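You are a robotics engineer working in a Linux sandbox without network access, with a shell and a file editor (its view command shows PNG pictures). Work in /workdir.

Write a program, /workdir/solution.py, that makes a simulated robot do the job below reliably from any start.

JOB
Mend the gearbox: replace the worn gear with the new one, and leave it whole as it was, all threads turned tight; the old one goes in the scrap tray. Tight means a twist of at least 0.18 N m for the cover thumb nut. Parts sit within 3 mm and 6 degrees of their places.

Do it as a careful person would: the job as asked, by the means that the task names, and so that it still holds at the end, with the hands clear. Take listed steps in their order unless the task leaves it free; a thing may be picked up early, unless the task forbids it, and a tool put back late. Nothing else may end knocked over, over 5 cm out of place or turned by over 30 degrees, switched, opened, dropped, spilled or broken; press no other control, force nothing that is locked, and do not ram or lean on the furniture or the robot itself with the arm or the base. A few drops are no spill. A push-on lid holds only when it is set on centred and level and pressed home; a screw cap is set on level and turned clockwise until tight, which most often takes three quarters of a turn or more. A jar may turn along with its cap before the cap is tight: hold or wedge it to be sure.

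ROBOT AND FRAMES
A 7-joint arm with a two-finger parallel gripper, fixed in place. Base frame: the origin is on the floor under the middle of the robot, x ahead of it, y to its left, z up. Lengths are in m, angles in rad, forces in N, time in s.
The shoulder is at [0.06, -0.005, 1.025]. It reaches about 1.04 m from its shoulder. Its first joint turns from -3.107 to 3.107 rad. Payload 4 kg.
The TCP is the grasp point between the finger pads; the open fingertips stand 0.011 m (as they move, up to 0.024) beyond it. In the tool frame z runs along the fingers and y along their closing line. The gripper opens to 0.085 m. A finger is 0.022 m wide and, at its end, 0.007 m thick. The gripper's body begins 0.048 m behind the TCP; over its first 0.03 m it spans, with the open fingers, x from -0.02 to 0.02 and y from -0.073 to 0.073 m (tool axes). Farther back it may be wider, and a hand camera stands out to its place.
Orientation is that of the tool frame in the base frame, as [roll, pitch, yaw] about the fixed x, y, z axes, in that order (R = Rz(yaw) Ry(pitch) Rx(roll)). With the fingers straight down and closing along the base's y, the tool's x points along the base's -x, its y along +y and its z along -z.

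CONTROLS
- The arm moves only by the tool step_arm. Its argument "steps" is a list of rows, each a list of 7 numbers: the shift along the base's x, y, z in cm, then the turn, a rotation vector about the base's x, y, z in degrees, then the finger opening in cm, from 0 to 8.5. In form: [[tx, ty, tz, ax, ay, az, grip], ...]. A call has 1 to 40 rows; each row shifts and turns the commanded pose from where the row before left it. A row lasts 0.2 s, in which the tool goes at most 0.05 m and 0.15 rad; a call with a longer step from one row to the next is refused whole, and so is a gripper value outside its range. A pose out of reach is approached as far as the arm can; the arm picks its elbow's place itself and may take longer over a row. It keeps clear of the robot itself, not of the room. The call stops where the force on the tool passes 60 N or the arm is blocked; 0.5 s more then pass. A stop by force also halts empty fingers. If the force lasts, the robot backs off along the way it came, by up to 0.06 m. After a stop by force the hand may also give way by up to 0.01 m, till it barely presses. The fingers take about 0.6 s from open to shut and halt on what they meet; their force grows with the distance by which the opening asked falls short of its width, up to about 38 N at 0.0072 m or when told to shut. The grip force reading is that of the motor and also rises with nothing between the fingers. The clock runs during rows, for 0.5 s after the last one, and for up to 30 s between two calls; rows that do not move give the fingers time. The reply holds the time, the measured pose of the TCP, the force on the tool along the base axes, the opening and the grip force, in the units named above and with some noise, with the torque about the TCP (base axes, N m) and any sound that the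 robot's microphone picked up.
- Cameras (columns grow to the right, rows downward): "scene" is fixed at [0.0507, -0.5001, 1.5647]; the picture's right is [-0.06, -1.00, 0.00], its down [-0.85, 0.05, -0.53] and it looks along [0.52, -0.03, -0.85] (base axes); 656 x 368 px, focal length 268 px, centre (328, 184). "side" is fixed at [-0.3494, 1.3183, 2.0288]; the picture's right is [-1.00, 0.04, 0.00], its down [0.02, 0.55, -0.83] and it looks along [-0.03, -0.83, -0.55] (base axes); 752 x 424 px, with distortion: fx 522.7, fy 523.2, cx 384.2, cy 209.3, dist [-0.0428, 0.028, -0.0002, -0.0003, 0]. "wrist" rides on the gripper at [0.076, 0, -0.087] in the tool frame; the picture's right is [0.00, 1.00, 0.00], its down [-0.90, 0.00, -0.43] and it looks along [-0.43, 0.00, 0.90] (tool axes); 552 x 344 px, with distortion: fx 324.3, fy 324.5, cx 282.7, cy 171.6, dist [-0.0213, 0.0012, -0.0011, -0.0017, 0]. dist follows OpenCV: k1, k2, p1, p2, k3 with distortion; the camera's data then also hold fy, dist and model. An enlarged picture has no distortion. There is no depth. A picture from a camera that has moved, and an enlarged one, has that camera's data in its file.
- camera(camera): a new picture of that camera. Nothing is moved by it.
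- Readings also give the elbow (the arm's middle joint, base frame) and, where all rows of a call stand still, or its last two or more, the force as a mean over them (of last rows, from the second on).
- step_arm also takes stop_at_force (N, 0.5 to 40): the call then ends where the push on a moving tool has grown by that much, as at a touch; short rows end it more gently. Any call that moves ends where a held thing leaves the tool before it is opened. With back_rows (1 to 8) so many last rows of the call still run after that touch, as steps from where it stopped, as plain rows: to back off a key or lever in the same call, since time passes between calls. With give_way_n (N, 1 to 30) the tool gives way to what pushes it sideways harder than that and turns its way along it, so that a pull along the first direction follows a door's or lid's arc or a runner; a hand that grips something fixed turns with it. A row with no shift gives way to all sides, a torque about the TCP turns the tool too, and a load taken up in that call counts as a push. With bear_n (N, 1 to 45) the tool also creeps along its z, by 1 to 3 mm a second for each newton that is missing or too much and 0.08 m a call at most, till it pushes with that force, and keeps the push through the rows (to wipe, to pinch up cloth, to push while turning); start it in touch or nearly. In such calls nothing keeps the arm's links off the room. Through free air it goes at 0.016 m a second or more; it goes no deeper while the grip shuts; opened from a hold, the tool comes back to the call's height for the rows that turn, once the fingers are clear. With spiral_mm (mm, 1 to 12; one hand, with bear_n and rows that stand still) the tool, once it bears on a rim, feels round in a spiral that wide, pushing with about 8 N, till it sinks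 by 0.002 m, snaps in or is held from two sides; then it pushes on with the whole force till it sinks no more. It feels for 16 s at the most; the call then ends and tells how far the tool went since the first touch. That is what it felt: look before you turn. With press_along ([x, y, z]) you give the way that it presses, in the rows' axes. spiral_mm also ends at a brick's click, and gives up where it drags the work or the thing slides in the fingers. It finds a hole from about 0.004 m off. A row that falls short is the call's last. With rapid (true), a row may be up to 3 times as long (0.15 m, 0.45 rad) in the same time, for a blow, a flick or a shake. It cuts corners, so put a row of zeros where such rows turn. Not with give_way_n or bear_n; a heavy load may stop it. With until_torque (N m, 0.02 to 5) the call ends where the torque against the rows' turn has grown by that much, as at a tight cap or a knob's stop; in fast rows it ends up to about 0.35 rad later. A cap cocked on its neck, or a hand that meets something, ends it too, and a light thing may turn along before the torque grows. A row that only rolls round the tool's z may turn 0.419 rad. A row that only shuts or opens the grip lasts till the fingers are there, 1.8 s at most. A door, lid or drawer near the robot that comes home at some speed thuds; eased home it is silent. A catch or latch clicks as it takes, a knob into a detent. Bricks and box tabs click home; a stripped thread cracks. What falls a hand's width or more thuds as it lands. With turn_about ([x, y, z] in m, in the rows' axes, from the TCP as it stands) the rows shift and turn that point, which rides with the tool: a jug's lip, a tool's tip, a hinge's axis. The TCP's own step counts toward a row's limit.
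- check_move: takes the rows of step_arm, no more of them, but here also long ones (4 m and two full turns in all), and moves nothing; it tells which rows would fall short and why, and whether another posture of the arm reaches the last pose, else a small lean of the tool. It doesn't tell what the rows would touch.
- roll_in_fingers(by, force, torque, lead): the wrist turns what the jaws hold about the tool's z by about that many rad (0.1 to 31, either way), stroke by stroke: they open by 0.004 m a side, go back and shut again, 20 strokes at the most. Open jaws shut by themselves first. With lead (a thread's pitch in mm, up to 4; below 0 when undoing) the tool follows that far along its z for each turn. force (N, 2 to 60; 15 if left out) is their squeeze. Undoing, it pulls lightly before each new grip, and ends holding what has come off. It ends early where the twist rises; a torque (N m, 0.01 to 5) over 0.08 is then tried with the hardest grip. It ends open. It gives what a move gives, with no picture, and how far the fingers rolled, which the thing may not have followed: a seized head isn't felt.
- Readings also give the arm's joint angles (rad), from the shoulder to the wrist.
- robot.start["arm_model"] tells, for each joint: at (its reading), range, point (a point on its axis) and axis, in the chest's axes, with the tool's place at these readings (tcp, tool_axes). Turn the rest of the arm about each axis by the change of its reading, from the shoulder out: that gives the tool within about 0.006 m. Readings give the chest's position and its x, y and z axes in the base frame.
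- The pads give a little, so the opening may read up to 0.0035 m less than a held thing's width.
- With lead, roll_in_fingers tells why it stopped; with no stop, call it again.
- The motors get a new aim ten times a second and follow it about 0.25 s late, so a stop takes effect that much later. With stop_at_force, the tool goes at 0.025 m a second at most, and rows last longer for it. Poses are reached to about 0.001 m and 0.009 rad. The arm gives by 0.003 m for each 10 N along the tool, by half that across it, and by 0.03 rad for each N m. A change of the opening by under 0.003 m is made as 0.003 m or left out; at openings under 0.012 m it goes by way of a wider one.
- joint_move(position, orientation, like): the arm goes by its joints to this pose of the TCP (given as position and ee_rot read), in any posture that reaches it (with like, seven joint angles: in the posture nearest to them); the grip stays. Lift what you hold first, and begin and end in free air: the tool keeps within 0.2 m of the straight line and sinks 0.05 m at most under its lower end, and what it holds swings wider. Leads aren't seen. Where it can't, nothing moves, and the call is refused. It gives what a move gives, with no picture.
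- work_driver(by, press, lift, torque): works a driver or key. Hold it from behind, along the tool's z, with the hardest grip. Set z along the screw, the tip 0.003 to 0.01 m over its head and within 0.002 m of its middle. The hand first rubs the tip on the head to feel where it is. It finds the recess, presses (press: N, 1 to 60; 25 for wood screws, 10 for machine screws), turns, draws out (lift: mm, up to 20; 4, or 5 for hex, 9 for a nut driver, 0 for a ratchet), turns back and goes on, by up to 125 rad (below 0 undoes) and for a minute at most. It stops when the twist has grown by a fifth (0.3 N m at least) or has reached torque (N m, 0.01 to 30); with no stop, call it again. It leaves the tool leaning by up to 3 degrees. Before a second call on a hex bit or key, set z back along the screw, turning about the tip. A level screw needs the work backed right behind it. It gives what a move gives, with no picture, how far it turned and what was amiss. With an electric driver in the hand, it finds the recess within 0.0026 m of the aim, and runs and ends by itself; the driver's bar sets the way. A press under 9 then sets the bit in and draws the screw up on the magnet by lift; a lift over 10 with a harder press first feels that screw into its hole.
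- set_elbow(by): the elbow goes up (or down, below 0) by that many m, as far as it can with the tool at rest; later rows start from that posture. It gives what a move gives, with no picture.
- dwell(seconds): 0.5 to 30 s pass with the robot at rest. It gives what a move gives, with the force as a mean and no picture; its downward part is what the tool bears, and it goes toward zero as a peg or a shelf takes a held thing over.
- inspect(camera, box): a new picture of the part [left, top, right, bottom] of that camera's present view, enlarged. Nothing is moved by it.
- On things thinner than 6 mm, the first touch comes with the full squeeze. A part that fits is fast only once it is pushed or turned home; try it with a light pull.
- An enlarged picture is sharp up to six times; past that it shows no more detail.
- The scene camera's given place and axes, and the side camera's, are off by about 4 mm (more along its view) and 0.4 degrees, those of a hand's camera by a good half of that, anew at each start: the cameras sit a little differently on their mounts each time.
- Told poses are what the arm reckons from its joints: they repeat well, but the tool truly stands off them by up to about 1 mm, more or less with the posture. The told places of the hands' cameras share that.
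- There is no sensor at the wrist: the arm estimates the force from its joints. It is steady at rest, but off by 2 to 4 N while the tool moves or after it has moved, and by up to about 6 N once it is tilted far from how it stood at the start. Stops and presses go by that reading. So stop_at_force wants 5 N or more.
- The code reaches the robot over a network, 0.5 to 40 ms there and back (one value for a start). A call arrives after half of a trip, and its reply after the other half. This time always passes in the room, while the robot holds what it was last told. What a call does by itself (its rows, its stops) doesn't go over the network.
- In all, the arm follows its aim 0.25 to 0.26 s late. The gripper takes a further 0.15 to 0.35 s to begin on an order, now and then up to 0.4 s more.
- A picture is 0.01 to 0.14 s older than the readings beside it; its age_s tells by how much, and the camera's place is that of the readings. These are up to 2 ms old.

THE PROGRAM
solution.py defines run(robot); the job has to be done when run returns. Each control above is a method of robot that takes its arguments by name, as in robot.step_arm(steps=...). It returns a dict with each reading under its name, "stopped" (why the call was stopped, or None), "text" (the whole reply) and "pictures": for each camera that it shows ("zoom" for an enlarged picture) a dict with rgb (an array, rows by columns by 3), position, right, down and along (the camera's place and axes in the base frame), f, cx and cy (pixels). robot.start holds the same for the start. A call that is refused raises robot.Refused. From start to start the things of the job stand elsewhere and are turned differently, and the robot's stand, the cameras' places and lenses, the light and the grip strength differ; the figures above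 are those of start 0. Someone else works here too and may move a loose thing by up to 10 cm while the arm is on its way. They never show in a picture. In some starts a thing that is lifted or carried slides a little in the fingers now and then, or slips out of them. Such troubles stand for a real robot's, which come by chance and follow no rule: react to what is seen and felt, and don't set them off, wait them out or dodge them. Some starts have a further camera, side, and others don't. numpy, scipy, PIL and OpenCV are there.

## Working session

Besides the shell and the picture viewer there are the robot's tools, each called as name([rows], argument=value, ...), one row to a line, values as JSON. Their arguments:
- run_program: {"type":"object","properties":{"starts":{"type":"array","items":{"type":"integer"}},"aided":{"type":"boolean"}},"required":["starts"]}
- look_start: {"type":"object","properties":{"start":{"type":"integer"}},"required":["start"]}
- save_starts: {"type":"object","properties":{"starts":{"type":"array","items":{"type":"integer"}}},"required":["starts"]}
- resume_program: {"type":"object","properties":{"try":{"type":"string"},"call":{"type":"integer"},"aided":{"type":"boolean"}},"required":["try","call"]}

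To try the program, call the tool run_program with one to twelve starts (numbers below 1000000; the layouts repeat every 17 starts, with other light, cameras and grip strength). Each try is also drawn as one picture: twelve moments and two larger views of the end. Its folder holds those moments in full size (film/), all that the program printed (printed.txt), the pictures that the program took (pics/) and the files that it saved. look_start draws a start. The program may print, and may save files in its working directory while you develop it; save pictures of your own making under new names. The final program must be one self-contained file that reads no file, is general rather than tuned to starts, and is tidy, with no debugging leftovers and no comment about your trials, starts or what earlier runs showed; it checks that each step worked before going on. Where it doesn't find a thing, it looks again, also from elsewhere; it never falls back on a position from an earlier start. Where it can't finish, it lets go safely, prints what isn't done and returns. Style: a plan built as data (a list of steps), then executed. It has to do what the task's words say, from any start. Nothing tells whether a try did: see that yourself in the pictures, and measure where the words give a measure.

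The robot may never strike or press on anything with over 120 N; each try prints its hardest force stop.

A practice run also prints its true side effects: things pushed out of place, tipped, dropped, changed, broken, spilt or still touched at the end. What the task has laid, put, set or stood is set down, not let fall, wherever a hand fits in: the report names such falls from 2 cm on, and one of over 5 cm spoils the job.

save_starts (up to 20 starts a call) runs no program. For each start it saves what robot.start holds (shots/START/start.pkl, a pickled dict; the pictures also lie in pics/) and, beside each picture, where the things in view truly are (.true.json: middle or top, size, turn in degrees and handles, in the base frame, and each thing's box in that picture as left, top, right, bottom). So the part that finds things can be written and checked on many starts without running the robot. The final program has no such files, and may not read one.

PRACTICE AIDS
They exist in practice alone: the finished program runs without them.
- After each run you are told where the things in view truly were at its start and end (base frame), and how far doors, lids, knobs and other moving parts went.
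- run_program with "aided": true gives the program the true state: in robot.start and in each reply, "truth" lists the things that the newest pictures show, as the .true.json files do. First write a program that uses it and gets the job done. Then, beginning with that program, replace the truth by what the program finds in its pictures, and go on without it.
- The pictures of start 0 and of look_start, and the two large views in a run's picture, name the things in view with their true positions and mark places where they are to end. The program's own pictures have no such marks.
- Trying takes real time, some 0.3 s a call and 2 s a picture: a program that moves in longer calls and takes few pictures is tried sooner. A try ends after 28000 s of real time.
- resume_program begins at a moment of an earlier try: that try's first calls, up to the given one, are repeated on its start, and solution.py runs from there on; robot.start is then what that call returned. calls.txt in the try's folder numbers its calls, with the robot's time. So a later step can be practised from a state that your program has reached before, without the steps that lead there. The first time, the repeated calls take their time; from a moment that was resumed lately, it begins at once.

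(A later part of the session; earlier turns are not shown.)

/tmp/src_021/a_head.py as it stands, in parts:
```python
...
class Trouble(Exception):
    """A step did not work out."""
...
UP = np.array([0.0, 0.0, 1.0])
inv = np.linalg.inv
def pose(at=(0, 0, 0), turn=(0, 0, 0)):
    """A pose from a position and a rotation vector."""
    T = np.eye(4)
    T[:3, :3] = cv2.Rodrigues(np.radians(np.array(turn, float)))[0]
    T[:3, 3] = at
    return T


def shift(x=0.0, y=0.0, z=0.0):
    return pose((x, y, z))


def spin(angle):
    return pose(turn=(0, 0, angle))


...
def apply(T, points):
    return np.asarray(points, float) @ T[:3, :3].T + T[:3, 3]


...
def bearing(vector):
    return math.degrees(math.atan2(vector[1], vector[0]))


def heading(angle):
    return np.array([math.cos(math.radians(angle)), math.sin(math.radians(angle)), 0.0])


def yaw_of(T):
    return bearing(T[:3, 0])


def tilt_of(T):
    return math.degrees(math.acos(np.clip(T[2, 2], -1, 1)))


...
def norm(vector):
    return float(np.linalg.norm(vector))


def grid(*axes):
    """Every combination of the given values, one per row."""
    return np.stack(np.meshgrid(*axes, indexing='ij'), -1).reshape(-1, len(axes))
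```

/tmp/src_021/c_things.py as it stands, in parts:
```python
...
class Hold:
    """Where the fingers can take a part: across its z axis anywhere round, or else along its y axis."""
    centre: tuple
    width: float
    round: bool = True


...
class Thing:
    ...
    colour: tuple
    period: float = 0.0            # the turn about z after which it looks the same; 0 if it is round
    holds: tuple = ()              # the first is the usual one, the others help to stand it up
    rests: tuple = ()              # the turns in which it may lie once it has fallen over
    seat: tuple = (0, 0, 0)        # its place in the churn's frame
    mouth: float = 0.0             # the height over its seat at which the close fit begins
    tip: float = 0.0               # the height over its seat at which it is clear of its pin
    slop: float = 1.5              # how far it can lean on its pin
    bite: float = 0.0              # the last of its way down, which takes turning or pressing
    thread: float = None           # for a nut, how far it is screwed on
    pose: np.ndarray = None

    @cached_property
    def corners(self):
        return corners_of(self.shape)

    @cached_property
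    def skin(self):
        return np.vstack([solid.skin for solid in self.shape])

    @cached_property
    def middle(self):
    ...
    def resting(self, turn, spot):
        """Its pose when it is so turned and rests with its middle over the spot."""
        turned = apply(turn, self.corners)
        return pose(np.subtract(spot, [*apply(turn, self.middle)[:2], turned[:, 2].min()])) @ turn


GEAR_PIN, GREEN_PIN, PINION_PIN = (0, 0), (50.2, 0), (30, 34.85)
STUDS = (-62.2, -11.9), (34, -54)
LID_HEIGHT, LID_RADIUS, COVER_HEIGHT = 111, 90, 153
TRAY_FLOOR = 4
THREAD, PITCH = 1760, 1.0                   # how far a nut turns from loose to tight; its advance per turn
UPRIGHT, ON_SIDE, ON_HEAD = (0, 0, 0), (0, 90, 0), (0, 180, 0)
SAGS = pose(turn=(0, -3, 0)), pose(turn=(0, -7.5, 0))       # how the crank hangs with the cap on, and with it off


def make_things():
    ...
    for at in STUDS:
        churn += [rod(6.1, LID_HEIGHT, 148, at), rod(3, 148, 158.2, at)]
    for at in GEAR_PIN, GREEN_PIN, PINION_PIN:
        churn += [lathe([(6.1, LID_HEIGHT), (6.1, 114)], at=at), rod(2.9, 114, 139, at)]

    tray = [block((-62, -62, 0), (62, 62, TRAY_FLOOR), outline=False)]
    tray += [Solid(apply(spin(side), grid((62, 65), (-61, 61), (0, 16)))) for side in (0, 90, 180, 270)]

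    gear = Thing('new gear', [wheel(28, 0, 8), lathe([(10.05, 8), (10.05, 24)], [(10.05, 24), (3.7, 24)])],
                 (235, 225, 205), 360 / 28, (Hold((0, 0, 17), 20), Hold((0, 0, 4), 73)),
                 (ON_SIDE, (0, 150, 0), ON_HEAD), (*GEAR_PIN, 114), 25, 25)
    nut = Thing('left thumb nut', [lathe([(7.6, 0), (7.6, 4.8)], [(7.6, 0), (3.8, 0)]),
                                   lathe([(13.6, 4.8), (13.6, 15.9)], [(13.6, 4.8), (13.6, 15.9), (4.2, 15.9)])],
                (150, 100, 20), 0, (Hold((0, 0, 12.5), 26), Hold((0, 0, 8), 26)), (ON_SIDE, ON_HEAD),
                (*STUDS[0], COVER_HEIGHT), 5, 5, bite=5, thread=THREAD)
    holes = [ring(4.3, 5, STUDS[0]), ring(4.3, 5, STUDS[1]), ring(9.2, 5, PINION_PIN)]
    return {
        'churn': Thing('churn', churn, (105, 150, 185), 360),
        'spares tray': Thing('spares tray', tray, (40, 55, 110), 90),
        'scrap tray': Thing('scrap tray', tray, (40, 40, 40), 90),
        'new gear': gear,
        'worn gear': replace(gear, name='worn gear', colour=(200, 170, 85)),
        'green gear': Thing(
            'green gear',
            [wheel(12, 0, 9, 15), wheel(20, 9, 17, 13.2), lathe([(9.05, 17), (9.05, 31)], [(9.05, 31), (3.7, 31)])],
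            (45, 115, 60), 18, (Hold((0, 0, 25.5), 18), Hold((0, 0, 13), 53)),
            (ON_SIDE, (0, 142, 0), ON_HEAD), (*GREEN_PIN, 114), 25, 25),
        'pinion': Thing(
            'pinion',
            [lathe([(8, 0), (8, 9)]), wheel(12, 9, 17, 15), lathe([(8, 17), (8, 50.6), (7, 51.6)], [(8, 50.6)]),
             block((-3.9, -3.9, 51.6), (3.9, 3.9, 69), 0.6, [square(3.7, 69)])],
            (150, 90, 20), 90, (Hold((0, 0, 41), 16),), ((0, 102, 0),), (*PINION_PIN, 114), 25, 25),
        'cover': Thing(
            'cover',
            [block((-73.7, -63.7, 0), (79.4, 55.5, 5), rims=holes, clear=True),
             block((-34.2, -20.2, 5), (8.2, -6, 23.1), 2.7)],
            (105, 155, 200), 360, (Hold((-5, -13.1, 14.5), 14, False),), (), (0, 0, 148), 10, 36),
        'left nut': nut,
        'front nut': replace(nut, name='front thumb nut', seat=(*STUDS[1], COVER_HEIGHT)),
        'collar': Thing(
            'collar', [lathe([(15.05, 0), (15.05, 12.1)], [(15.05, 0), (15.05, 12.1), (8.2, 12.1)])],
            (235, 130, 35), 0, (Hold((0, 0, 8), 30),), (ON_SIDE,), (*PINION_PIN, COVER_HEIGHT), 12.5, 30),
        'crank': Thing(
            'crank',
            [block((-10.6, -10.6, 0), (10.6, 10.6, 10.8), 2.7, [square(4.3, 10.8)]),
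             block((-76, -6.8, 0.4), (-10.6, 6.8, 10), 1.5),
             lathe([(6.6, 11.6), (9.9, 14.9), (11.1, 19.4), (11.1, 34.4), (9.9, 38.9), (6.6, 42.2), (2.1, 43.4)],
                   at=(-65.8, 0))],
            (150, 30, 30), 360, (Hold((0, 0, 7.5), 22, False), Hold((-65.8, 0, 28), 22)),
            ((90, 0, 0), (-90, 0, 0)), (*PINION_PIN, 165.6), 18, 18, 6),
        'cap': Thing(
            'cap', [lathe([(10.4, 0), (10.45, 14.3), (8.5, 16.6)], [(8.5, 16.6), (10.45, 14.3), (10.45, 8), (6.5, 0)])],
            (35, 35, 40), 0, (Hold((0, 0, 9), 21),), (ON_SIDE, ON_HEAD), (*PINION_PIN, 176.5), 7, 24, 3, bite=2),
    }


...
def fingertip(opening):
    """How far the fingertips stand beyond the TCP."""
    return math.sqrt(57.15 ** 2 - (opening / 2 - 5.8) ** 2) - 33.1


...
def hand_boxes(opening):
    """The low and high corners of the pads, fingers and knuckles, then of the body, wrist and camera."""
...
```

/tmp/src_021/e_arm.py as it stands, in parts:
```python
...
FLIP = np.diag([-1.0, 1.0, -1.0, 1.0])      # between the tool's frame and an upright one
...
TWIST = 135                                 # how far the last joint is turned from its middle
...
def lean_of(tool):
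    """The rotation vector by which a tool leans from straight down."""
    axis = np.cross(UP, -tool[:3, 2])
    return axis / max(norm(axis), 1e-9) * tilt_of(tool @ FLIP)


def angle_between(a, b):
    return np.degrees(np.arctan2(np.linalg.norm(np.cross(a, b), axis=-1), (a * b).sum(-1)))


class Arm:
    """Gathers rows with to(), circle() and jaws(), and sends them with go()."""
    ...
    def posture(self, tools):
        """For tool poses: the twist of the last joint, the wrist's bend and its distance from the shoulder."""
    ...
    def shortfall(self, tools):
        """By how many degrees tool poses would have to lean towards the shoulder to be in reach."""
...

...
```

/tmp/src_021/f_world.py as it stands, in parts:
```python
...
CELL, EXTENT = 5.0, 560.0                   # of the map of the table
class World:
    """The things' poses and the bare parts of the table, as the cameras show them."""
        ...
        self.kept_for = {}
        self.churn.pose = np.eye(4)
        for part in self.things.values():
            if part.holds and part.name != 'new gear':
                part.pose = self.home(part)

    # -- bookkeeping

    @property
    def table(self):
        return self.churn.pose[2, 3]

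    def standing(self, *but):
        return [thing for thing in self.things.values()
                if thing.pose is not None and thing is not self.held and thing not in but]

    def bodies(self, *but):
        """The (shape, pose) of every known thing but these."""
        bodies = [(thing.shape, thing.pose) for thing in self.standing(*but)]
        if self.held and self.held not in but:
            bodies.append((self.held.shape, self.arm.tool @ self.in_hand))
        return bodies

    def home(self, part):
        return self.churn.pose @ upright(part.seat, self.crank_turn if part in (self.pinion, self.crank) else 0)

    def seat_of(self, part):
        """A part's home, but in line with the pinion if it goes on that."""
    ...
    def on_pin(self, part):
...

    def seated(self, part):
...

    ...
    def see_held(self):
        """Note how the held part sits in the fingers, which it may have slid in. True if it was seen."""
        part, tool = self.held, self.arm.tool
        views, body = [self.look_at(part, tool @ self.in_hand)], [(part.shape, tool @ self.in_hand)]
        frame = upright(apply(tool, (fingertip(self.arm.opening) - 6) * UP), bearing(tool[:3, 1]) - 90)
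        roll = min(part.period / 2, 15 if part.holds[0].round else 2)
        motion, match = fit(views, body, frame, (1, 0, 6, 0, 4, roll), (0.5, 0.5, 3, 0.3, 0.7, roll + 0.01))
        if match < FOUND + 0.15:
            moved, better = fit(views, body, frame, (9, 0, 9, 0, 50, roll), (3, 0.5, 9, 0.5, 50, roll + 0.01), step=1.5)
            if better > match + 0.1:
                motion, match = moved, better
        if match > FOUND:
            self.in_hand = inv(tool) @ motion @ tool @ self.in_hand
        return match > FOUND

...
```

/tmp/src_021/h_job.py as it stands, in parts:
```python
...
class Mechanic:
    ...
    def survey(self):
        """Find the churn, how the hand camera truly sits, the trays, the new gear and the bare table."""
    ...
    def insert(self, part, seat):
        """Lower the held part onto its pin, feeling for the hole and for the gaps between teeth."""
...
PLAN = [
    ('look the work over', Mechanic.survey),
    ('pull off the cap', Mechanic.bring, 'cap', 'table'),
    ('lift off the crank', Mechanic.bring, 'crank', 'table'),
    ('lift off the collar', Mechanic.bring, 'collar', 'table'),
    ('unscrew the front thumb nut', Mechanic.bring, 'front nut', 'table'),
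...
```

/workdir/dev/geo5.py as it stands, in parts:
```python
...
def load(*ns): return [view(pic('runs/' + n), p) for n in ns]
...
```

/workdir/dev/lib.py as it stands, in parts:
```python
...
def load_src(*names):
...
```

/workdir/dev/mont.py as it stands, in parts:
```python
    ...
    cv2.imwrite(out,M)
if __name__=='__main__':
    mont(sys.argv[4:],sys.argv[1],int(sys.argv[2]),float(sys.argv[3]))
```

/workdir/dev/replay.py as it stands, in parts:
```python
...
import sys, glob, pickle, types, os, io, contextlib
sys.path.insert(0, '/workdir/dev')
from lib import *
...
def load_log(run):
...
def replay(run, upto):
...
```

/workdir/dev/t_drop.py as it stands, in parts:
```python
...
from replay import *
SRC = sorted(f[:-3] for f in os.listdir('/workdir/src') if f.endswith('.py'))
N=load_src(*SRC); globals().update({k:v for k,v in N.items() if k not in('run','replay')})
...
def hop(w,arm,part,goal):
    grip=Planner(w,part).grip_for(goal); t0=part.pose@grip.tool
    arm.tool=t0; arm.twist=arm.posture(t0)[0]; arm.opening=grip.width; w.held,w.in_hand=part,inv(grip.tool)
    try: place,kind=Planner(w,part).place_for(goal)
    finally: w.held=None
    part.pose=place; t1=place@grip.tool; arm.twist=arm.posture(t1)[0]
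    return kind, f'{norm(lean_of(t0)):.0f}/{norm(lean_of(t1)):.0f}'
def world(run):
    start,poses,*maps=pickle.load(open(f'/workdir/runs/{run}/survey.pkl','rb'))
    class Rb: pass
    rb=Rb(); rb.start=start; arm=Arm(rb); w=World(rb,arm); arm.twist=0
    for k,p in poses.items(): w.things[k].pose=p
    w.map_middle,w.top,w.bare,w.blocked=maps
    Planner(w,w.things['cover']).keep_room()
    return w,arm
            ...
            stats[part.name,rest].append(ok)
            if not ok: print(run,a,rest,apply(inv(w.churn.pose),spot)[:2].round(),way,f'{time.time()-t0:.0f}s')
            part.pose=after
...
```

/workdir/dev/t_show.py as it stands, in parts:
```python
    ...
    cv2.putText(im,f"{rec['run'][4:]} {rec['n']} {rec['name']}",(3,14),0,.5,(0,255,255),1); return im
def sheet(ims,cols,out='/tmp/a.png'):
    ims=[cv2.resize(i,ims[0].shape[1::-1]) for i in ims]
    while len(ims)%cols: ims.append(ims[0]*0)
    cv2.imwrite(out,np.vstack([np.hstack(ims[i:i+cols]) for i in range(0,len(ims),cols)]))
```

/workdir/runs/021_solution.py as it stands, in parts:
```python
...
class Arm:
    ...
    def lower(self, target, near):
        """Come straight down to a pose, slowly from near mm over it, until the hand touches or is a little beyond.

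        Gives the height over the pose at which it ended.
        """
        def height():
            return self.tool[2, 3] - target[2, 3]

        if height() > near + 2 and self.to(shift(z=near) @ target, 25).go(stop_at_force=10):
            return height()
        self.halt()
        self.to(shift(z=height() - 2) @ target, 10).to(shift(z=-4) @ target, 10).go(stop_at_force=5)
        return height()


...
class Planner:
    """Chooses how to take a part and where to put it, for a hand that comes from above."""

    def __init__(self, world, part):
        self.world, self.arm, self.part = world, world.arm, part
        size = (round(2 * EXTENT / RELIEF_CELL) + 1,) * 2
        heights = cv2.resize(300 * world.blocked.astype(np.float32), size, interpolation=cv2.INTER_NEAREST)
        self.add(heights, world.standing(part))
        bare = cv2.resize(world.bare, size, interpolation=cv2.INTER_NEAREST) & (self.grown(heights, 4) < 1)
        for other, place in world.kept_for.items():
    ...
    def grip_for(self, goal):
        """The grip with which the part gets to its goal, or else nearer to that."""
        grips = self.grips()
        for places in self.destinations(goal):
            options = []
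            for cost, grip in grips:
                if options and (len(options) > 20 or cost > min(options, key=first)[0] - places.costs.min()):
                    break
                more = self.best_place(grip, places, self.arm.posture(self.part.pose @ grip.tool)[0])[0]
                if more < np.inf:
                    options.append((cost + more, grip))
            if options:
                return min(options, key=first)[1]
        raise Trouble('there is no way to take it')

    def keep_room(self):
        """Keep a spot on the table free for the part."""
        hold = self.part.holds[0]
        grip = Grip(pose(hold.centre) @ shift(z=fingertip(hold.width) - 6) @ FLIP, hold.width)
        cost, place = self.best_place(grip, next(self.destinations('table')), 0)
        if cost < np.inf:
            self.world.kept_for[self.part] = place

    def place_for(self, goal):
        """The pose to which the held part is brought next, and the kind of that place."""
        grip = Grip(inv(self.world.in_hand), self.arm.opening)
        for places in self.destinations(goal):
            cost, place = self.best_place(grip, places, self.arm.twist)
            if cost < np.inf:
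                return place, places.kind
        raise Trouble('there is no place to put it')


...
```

```bash
cd /workdir; cat > src/g_plan.py <<'E'
# ---------------------------------------------------------------- choosing grips and places

SPARE = 14                                  # how much wider than a part the fingers come down
MOST_LEAN = 72
REGRIP = 50                                 # the cost of putting a part down on its way
RELIEF_CELL = 2.0
CLEARANCES = ({2: np.inf, 6: 8}, {6: np.inf, 12: 25, 24: 8})    # costs by distance, for the fingers and for the rest
ORIGIN = np.zeros((1, 3))


@dataclass(frozen=True)
class Grip:
    tool: np.ndarray                        # in the part's frame
    width: float
    cost: float = 0.0
    firm: bool = True                       # good for work on the gearbox

    @property
    def opening(self):
        return min(self.width + SPARE, 85)


@dataclass(frozen=True)
class Places:
    """Where a part may be brought: to each of the poses moved to each of the spots, at a cost."""
    kind: str                               # 'seat', 'scrap tray', 'table' or 'way station'
    poses: np.ndarray
    spots: np.ndarray
    costs: np.ndarray
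    alike: int = 1                          # so many poses in a row differ only by a round part's turn about its axis


@lru_cache(None)
def grips_of(part):
    """The ways to hold a part: for a round one from one side only, since any other is as good."""
    grips = []
    for rank, hold in enumerate(part.holds):
        for side, pitch, depth in grid([0] if part.round else [0, 180], np.arange(-180, 180, 7.5), (6, 3.5, 1)):
            tool = (pose(hold.centre, hold.turn) @ spin(side) @ pose(turn=(0, pitch, 0))
                    @ FLIP @ shift(z=depth - fingertip(hold.width)))
            grips.append(Grip(tool, hold.width, 12 * rank + 4 * (6 - depth), rank == 0 and depth > 3))
    return grips


@lru_cache(None)
def hand_points(opening):
    """Points over the fingers, then over the rest of the hand, each followed by the direction that it faces."""
    def faces(boxes, step):
        for low, high in boxes:
            for axis in range(3):
                for sign, end in (-1, low), (1, high):
                    points = grid(*([end[k]] if k == axis else np.linspace(a, b, math.ceil((b - a) / step) + 1)
                                    for k, (a, b) in enumerate(zip(low, high))))
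                    yield np.c_[points, np.tile(sign * np.eye(3)[axis], (len(points), 1))]

    boxes = hand_boxes(opening)
    return np.vstack([*faces(boxes[[0, 1, 3, 4]], 5.6)]), np.vstack([*faces(boxes[[2, 5, 6, 7, 8]], 17)])


class Planner:
    """Chooses how to take a part and where to put it, for a hand that comes from above."""

    def __init__(self, world, part):
        self.world, self.arm, self.part = world, world.arm, part
        size = (round(2 * EXTENT / RELIEF_CELL) + 1,) * 2
        heights = cv2.resize(300 * world.blocked.astype(np.float32), size, interpolation=cv2.INTER_NEAREST)
        for thing in world.standing(part):
            points = apply(thing.pose, thing.skin)
            np.maximum.at(heights, self.cells(points), points[:, 2] - world.table)
        self.relief = {margin: cv2.dilate(heights, cv2.getStructuringElement(cv2.MORPH_ELLIPSE, (margin + 1,) * 2))
                       for margins in CLEARANCES for margin in margins}
        self.bare = cv2.resize(world.bare, size, interpolation=cv2.INTER_NEAREST) & (self.relief[2] < 1)
        self.skin = part.skin[::1 + len(part.skin) // 300]

    def cells(self, points):
        index = (points[..., :2] - self.world.map_middle[:2] + EXTENT) / RELIEF_CELL + 0.5
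        index = index.clip(0, 2 * EXTENT / RELIEF_CELL).astype(int)
        return index[..., 0], index[..., 1]

    # -- what a pose of the hand costs; infinite if it cannot be had

    def crowding(self, tool, spots, opening):
        """How close the hand comes to the table and to other things, when moved to each of the spots."""
        costs = np.zeros(len(spots))
        for points, gap, margins in zip(hand_points(round(opening)), (1, 5), CLEARANCES):
            points = apply(tool, points[points[:, 3:] @ tool[2, :3] < -0.05, :3])
            heights = points[:, 2] + spots[0, 2] - self.world.table - gap
            if heights.min() < 0:
                return np.inf
            cells = self.cells(points + spots[:, None])
            for margin, cost in margins.items():
                costs[(heights < self.relief[margin][cells]).any(1)] += cost
        return costs

    def fouls(self, grip, tools):
        """Whether the hand, as it comes down and shuts, would meet the part itself beside its hold."""
        points = apply(inv(grip.tool), self.skin)
        wide = abs(points[:, 1]) > grip.width / 2 + 2
        under = points - np.arange(0, 41, 8)[:, None, None, None] * tools[:, None, 2, :3]
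        fingers_hit = wide & (abs(under[..., 0]) < 12) & (under[..., 2] < fingertip(grip.width) + 1)
        return (fingers_hit | (abs(under[..., 0]) < 25) & (under[..., 2] < -44)).any((0, 2))

    def strain(self, tools, on_pin):
        """How awkward tool poses are for the arm."""
        twist, bend, span = self.arm.posture(tools)
        lean = angle_between(-tools[..., :3, 2], UP)
        short = self.arm.shortfall(shift(z=self.part.tip if on_pin else 10) @ tools)
        possible = (abs(twist) <= TWIST) & (20 < bend) & (bend < 112) & (span > 330)
        if on_pin:
            possible &= (lean <= (20 if self.part.thread is None else 0.5)) & (short <= self.part.slop)
        return np.where(possible & (on_pin | (short <= 1.5)), 0.6 * lean + 0.03 * abs(twist) + 3 * short, np.inf)

    def efforts(self, grip, places, on_pin=False):
        """The places' costs, with those of the hand that holds the part there."""
        tools = places.poses @ grip.tool
        able = (abs(tools[:, 2, 1]) < 0.35) & (angle_between(-tools[:, :3, 2], UP) < MOST_LEAN) & (grip.firm >= on_pin)
        costs = np.full(places.costs.shape, np.inf)
        if able.any() and costs.size:
            able[able] = ~self.fouls(grip, tools[able])
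            moved = np.repeat(tools[able, None], len(places.spots), 1)
            moved[..., :3, 3] += places.spots
            costs[able] = places.costs[able] + self.strain(moved, on_pin)
        for tool, row in zip(tools, costs):
            if np.isfinite(row).any():
                row[np.isfinite(row)] += self.crowding(tool, places.spots[np.isfinite(row)], grip.opening)
        return costs

    def eased(self, grip, place):
        """A pose from which the part tips into a place by itself, so that the hand need not lean so far."""
        lean = lean_of(place @ grip.tool)
        ease = min(norm(lean) - 25, self.part.settle if tilt_of(place) < 1 else 10)
        if ease <= 0:
            return place
        foot = np.r_[apply(place, self.part.middle)[:2], apply(place, self.part.corners)[:, 2].min()]
        return self.part.resting(pose(turn=-ease * lean / norm(lean)) @ place, foot)

    def arrivals(self, grip, places):
        """The cost of putting the part, so held, in each of the places."""
        if places.kind == 'seat':
            wound_up = self.arm.posture(places.poses @ grip.tool)[0] >= TWIST - 20
            return self.efforts(grip, places, True) + np.where(wound_up | (self.part.thread is None), 0, np.inf)[:, None]
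        near = angle_between(-(places.poses @ grip.tool)[:, :3, 2], UP) < MOST_LEAN + max(self.part.settle, 10)
        poses = [self.eased(grip, place) if worth_it else place for place, worth_it in zip(places.poses, near)]
        return self.efforts(grip, replace(places, poses=shift(z=3) @ poses))

    # -- the options

    def picks(self):
        """The ways to take the part as it lies, cheapest first, as (cost, number in grips_of, grip)."""
        part, up, found = self.part, self.part.pose[2, :3], []
        sides = [0] if not part.round else range(0, 360, 15) if abs(up[2]) > 0.95 else bearing(up) + np.r_[0, 180]
        turns = np.array([spin(side) for side in sides])
        here = Places('', part.pose @ turns, ORIGIN, np.zeros((len(turns), 1)))
        for number, grip in enumerate(grips_of(part)):
            costs = self.efforts(grip, here, self.world.on_pin(part))[:, 0]
            for turn, cost in zip(turns[np.isfinite(costs)], costs[np.isfinite(costs)]):
                swing = abs(self.arm.posture(part.pose @ turn @ grip.tool)[0] - self.arm.twist)
                found.append((cost + grip.cost + 0.03 * swing, number, replace(grip, tool=turn @ grip.tool)))
        return sorted(found, key=first)

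    def seats(self):
        yaws = np.arange(0, 360, max(self.part.period, 90) if self.part.period else 15)
        poses = np.array([self.world.seat_of(self.part) @ spin(yaw) for yaw in yaws])
        return Places('seat', poses, ORIGIN, 25.0 * (yaws[:, None] > 0) * (self.part.thread is None))

    def scrap(self):
        floor = apply(self.world.things['scrap tray'].pose, TRAY_FLOOR * UP)
        poses = [self.part.resting(spin(yaw) @ pose(turn=rest), floor)
                 for rest in self.part.steady_rests for yaw in range(0, 360, 15)]
        return Places('scrap tray', np.array(poses), ORIGIN, np.zeros((len(poses), 1)))

    def parking(self, kind, rest=UPRIGHT):
        """Bare spots beside the churn where the part, in a rest, has room around it."""
        part, churn, bare = self.part, self.world.churn.pose, self.bare.copy()
        for other, place in self.world.kept_for.items():
            if kind == 'table' and other is not part and self.world.seated(other):
                cv2.fillConvexPoly(bare, cv2.convexHull(np.c_[self.cells(apply(place, other.corners))[::-1]]), 0)
        room = RELIEF_CELL * cv2.distanceTransform(bare, cv2.DIST_L2, 5)
        across = np.arange(-390, 391, 15 if kind == 'table' else 39)
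        spots = churn[:3, 3] + grid(across, across, [0.0])
        spots = spots[room[self.cells(spots)] > 15]
        flips = (0, 180) if part.round and rest not in (UPRIGHT, ON_HEAD) else (0,)
        poses = np.array([part.resting(spin(yaw_of(churn) + yaw) @ pose(turn=rest) @ spin(flip), np.zeros(3))
                          for yaw in range(0, 360, 15 if kind == 'table' else 30) for flip in flips])
        gaps = np.array([room[self.cells(spots[:, None] + apply(place, self.skin[::2]))].min(1) for place in poses])
        offsets = spots - churn[:3, 3]
        costs = (0.12 * abs(np.linalg.norm(offsets, axis=1) - 170) + 0.7 * np.maximum(36 - gaps, 0)
                 + 0.08 * abs(offsets @ heading(bearing(churn[:3, 3] - self.arm.shoulder))))
        costs[gaps < 8] = np.inf
        return Places(kind, poses, spots, costs, len(poses) if part.round and len(flips) == 1 else len(flips))

    def places(self, goal):
        return self.seats() if goal == 'seat' else self.scrap() if goal == 'scrap tray' else self.parking(goal)

    def routes(self, goal):
        """Ways to the goal on which the part is put down and taken anew, perhaps more than once.

        Gives for each of grips_of the cost from there on, and the way stations with the same.
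        """
        grips, goals = grips_of(self.part), self.places(goal)
        stations = [self.parking('way station', rest) for rest in self.part.steady_rests]
        if goal == 'table':
            goals = stations[0]
        direct = np.array([self.arrivals(grip, goals).min(initial=np.inf) for grip in grips])
        ins = [np.array([self.arrivals(grip, station) for grip in grips]) for station in stations]
        outs = [np.array([self.efforts(grip, station) + grip.cost for grip in grips]) for station in stations]
        onward, rests = direct, []
        for _ in range(3):
            rests = [(out + onward[:, None, None]).min(0) + REGRIP for out in outs]
            rests = [rest.reshape(-1, station.alike, len(station.spots)).min(1).repeat(station.alike, 0)
                     for rest, station in zip(rests, stations)]
            onward = np.min([direct, *((way + rest).min((1, 2), initial=np.inf) for way, rest in zip(ins, rests))], 0)
        return onward, [replace(station, costs=station.costs + rest) for station, rest in zip(stations, rests)]

    # -- the choice

    def grip_for(self, goal):
        """The grip with which the part gets to its goal, or else nearer to that."""
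        picks, places, options = self.picks(), self.places(goal), []
        for cost, _, grip in picks:
            if options and (len(options) > (20 if goal == 'seat' else 2)):
                break
            more = self.arrivals(grip, places).min(initial=np.inf)
            if more < np.inf:
                options.append((cost + more, grip))
        if picks and not options:
            onward = self.routes(goal)[0]
            options = [(cost + onward[number], grip) for cost, number, grip in picks if onward[number] < np.inf]
        if not options:
            raise Trouble('there is no way to take it')
        return min(options, key=first)[1]

    def best_place(self, grip, options):
        """The cheapest place among several sets of them, with its kind; None if there is none."""
        found = []
        for places in options:
            costs = self.arrivals(grip, places)
            for k in np.argsort(costs, axis=None)[:min(60, np.isfinite(costs).sum())]:
                turn, spot = np.unravel_index(k, costs.shape)
                place = pose(places.spots[spot]) @ places.poses[turn]
                swing = abs(self.arm.posture(place @ grip.tool)[0] - self.arm.twist)
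                found.append((costs[turn, spot] + 0.05 * swing, place, places.kind))
        return min(found, key=first)[1:] if found else None

    def keep_room(self):
        """Keep a spot on the table free for the part."""
        usual = min(grips_of(self.part), key=lambda grip: grip.cost + norm(lean_of(grip.tool)))
        found = self.best_place(usual, [self.parking('table')])
        if found:
            self.world.kept_for[self.part] = found[0]

    def place_for(self, goal):
        """For the held part: the pose in which to let go of it next, the pose that it takes then, and the kind of place."""
        grip = Grip(inv(self.world.in_hand), self.arm.opening + 1)
        found = self.best_place(grip, [self.places(goal)]) or self.best_place(grip, self.routes(goal)[1])
        if not found:
            raise Trouble('there is no place to put it')
        place, kind = found
        return place if kind == 'seat' else self.eased(grip, place), place, kind


E
python - <<'E'
p='/workdir/src/c_things.py'; s=open(p).read()
s=s.replace('''    """Where the fingers can take a part: across its z axis anywhere round, or else along its y axis."""
    centre: tuple
    width: float
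    round: bool = True
''','''    """Where the fingers can take a part. They shut along its y axis, or along that axis turned."""
    centre: tuple
    width: float
    turn: tuple = (0, 0, 0)
''')
s=s.replace('''    bite: float = 0.0 ''','''    settle: float = 0.0            # from how far a tilt it surely drops back upright
    bite: float = 0.0 ''')
s=s.replace('''    @cached_property
    def corners(self):''','''    @property
    def round(self):
        return self.period < 360

    @property
    def steady_rests(self):
        return [UPRIGHT] + [rest for rest in self.rests if rest != ON_SIDE or not self.period]

    @cached_property
    def corners(self):''')
s=s.replace("(*GEAR_PIN, 114), 25, 25)","(*GEAR_PIN, 114), 25, 25, settle=45)")
s=s.replace("""(Hold((0, 0, 12.5), 26), Hold((0, 0, 8), 26)), (ON_SIDE, ON_HEAD),
                (*STUDS[0], COVER_HEIGHT), 5, 5, bite=5""","""(Hold((0, 0, 12.5), 26), Hold((0, 0, 8), 26), Hold((0, 0, 8), 16, ENDS)),
                (ON_SIDE, ON_HEAD), (*STUDS[0], COVER_HEIGHT), 5, 5, settle=20, bite=5""")
s=s.replace("(*GREEN_PIN, 114), 25, 25),","(*GREEN_PIN, 114), 25, 25, settle=45),")
s=s.replace("90, (Hold((0, 0, 41), 16),), ((0, 102, 0),), (*PINION_PIN, 114), 25, 25),","90, (Hold((0, 0, 41), 16), Hold((0, 0, 32), 16)), ((0, 102, 0),),\n            (*PINION_PIN, 114), 25, 25),")
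s=s.replace("(Hold((-5, -13.1, 14.5), 14, False),), (), (0, 0, 148), 10, 36),","(Hold((-5, -13.1, 14.5), 14),), (), (0, 0, 148), 10, 36),")
s=s.replace("(Hold((0, 0, 8), 30),), (ON_SIDE,), (*PINION_PIN, COVER_HEIGHT), 12.5, 30),","(Hold((0, 0, 8), 30), Hold((0, 0, 6), 12, ENDS)), (ON_SIDE,),\n            (*PINION_PIN, COVER_HEIGHT), 12.5, 30, settle=35),")
s=s.replace("(Hold((0, 0, 7.5), 22, False), Hold((-65.8, 0, 28), 22)),","\n            (Hold((0, 0, 7.5), 22), Hold((-65.8, 0, 28), 22, (0, 0, 90)), Hold((-33, 0, 5.2), 10, ENDS)),").replace("360, \n","360,\n")
s=s.replace("(*PINION_PIN, 165.6), 18, 18, 6),","(*PINION_PIN, 165.6), 18, 18, 6, settle=12),")
s=s.replace("(Hold((0, 0, 9), 21),), (ON_SIDE, ON_HEAD), (*PINION_PIN, 176.5), 7, 24, 3, bite=2),","(Hold((0, 0, 9), 21), Hold((0, 0, 5), 21), Hold((0, 0, 8.3), 16.5, ENDS)),\n            (ON_SIDE, ON_HEAD), (*PINION_PIN, 176.5), 7, 24, 3, settle=25, bite=2),")
s=s.replace("UPRIGHT, ON_SIDE, ON_HEAD = (0, 0, 0), (0, 90, 0), (0, 180, 0)\n","UPRIGHT, ON_SIDE, ON_HEAD = (0, 0, 0), (0, 90, 0), (0, 180, 0)\nENDS = (90, 0, 0)                           # the turn of a hold by top and bottom\n")
open(p,'w').write(s)
p='/workdir/src/f_world.py'; s=open(p).read()
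s=s.replace("part.holds[0].round","part.round"); open(p,'w').write(s)
E
cat > dev/t_park.py <<'E'
"""plans all parking on the real maps, without moving"""
import sys; sys.path.insert(0,'/workdir/dev')
from replay import *
SRC = sorted(f[:-3] for f in os.listdir('/workdir/src') if f.endswith('.py'))
N=load_src(*SRC); globals().update({k:v for k,v in N.items() if k not in('run','replay')})
def world(run):
    f=f'/workdir/runs/{run}/survey.pkl'
    if not os.path.exists(f):
        start,log=load_log(run); n=[i for i,l in enumerate(log) if l[1].get('stop_at_force')][0]
        G,m,rb=replay(run,n); w=m.world
        pickle.dump((rb.start,{k:t.pose for k,t in w.things.items()},w.map_middle,w.top,w.bare,w.blocked),open(f,'wb'))
    start,poses,*maps=pickle.load(open(f,'rb'))
    class Rb: pass
    rb=Rb(); rb.start=start; arm=Arm(rb); w=World(rb,arm); arm.twist=0
    for k,p in poses.items(): w.things[k].pose=p
    w.map_middle,w.top,w.bare,w.blocked=maps
    Planner(w,w.things['cover']).keep_room()
    return w,arm
def hop(w,arm,part,goal):
    grip=Planner(w,part).grip_for(goal); t0=part.pose@grip.tool
    arm.tool=t0; arm.twist=arm.posture(t0)[0]; arm.opening=grip.width; w.held,w.in_hand=part,inv(grip.tool)
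    try: let,place,kind=Planner(w,part).place_for(goal)
    finally: w.held=None
    part.pose=place; t1=let@grip.tool; arm.twist=arm.posture(t1)[0]
    return kind, f'{norm(lean_of(t0)):.0f}/{norm(lean_of(t1)):.0f}'+(f'c{grip.cost:.0f}' if grip.cost else '')
if __name__=='__main__':
  ims=[]
  for run in sys.argv[1:]:
    w,arm=world(run); out=[]; t0=time.time()
    try:
      for _,fn,*a in PLAN:
        if not a: continue
        for _ in range(3):
            kind,l=hop(w,arm,w.things[a[0]],a[1])
            if kind!=a[1] or l!='0/0': out.append(f"{a[0]}{'' if kind==a[1] else '!!'+kind}:{l}")
            if kind==a[1]: break
        if a[0]=='worn gear':
            P=Planner(w,w.things['new gear']); size=P.bare.shape
            im=np.zeros(size+(3,),np.uint8); im[...,1]=80*cv2.resize(w.bare,size,interpolation=0); im[...,2]=(P.relief[2]>1)*200; im[...,0]=np.clip(P.relief[2]*4,0,255)
            ims.append(cv2.warpAffine(im,cv2.getRotationMatrix2D((280,280),45,1),size)[160:400])
    except Trouble as e: out.append(f'TROUBLE {a[0]} {e}')
    print(run,*out,f'{time.time()-t0:.0f}s',flush=True)
  while len(ims)%3: ims.append(ims[0]*0)
  cv2.imwrite(os.environ.get('OUT','/tmp/a.png'),np.vstack([np.hstack(ims[i:i+3]) for i in range(0,len(ims),3)]))
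E
export OMP_NUM_THREADS=1 OPENBLAS_NUM_THREADS=1; R=($(cd runs; ls -d 021_start*)); (OUT=/tmp/a1.png python dev/t_park.py ${R[@]:0:6} > /tmp/o1 2>&1 & OUT=/tmp/a2.png python dev/t_park.py ${R[@]:6} > /tmp/o2 2>&1; wait; cat /tmp/o1 /tmp/o2); python dev/mont.py /tmp/a.png 1 1 /tmp/a1.png /tmp/a2.png
```

```text
021_start0 cap:1/0 crank:2/0 10s
021_start1 cap:1/0 crank:3/0 9s
021_start10 cap:1/0 crank:3/0 11s
021_start14 cap:1/0 crank:3/0 10s
021_start16 cap:2/0 crank:2/0 10s
021_start2 cap:1/0 crank:4/0 8s
021_start3 cap:1/0 crank:4/0 10s
021_start4 cap:1/0 crank:3/0 10s
021_start5 cap:8/8 crank:3/0 collar:7/8 cover:7/8 pinion:7/8 pinion:8/7 cover:8/7 collar:8/7 cap:8/7 10s
021_start6 crank:2/0 10s
021_start7 cap:2/0 crank:3/0 8s
021_start9 cap:2/0 crank:3/0 7s
```

View /tmp/a.png

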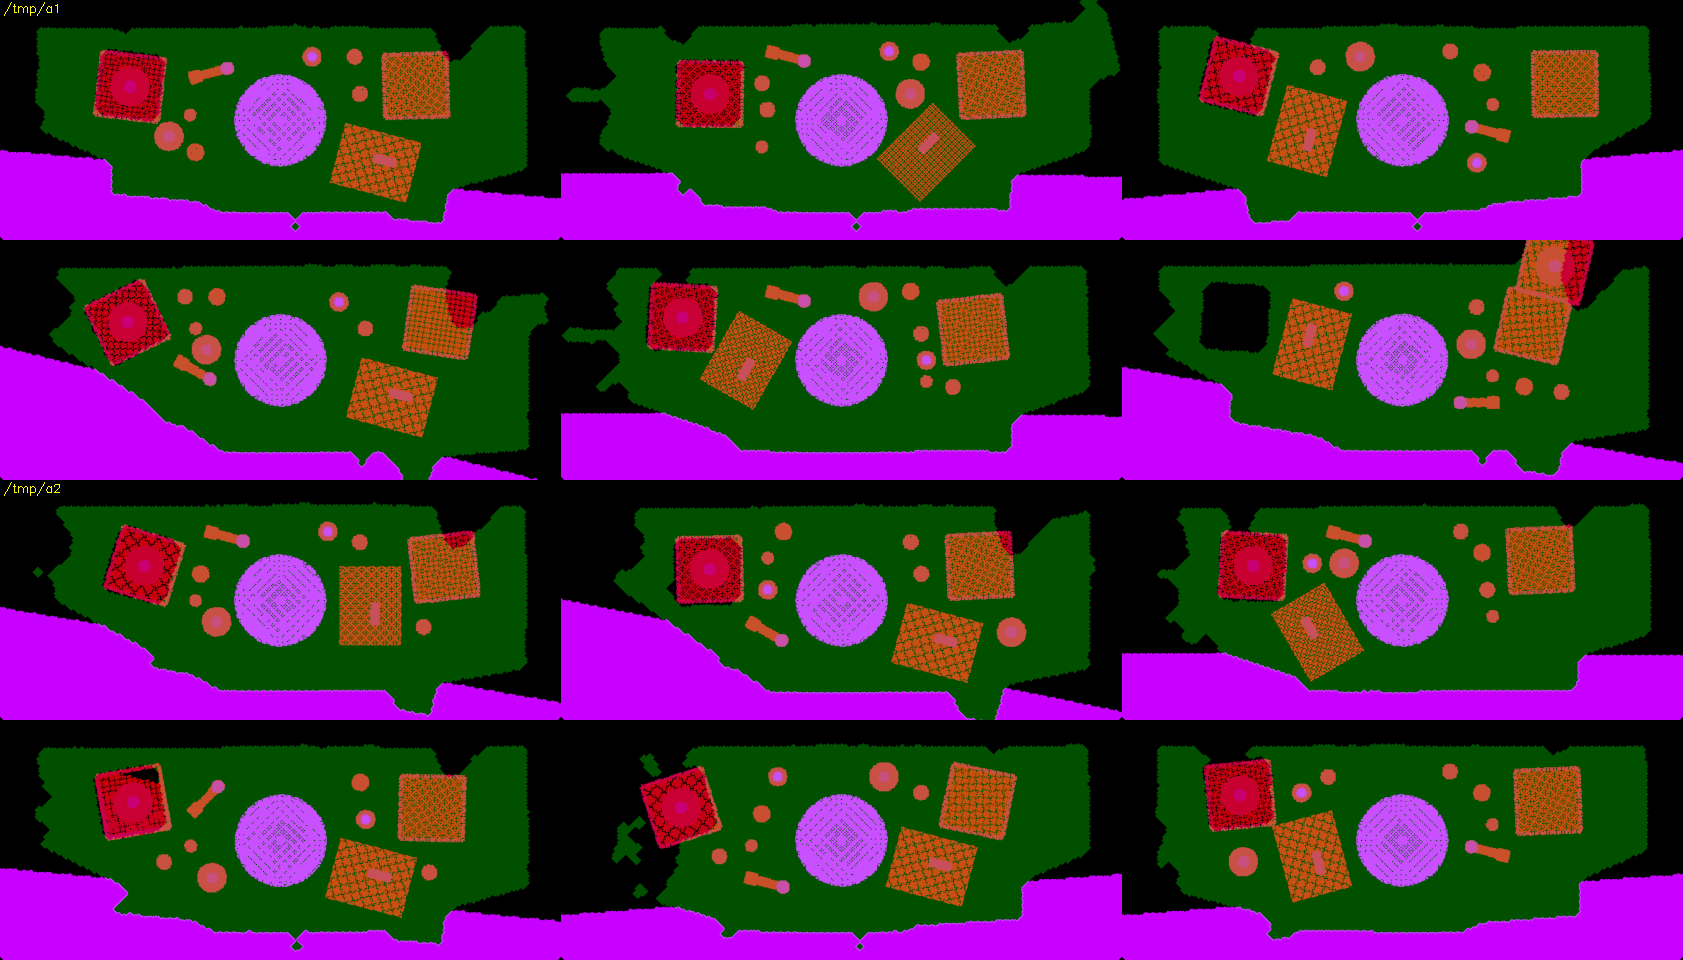

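```bash
cd /workdir; ls; ls src dev runs; wc -l src/*
```

```text
dev
pics
runs
shots
solution.py
src
start0
view
dev:
base.py
build.sh
cols.py
dims.py
dims2.py
fake.py
fit.py
geo1.py
geo2.py
geo3.py
geo4.py
geo5.py
geo6.py
geo7.py
geo8.py
harvest.py
hooks.py
lib.py
mont.py
p_5.json
p_6.json
p_7.json
p_churn.json
p_pads.json
replay.py
t1.py
t_arm.py
t_drop.py
t_park.py
t_scene.py
t_see.py
t_see2.py
t_show.py
t_survey.py
topview.py

runs:
002_start0
003_start0
004_start0
005_start0
006_start0
007_start0
008_start0
009_start0
010_start0
011_start0
012_start0
013_start0
014_start0
015_start0
016_start0
017_start0
018_start0
019_start1
019_start14
019_start2
019_start3
019_start5
019_start8
020_solution.py
020_start0
020_start10
020_start14
020_start16
020_start5
020_start7
021_solution.py
021_start0
021_start1
021_start10
021_start14
021_start16
021_start2
021_start3
021_start4
021_start5
021_start6
021_start7
021_start9

src:
a_head.py
b_solids.py
c_things.py
d_vision.py
e_arm.py
f_world.py
g_plan.py
h_job.py
   92 src/a_head.py
   80 src/b_solids.py
  171 src/c_things.py
  287 src/d_vision.py
  159 src/e_arm.py
  363 src/f_world.py
  261 src/g_plan.py
  402 src/h_job.py
 1815 total
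```

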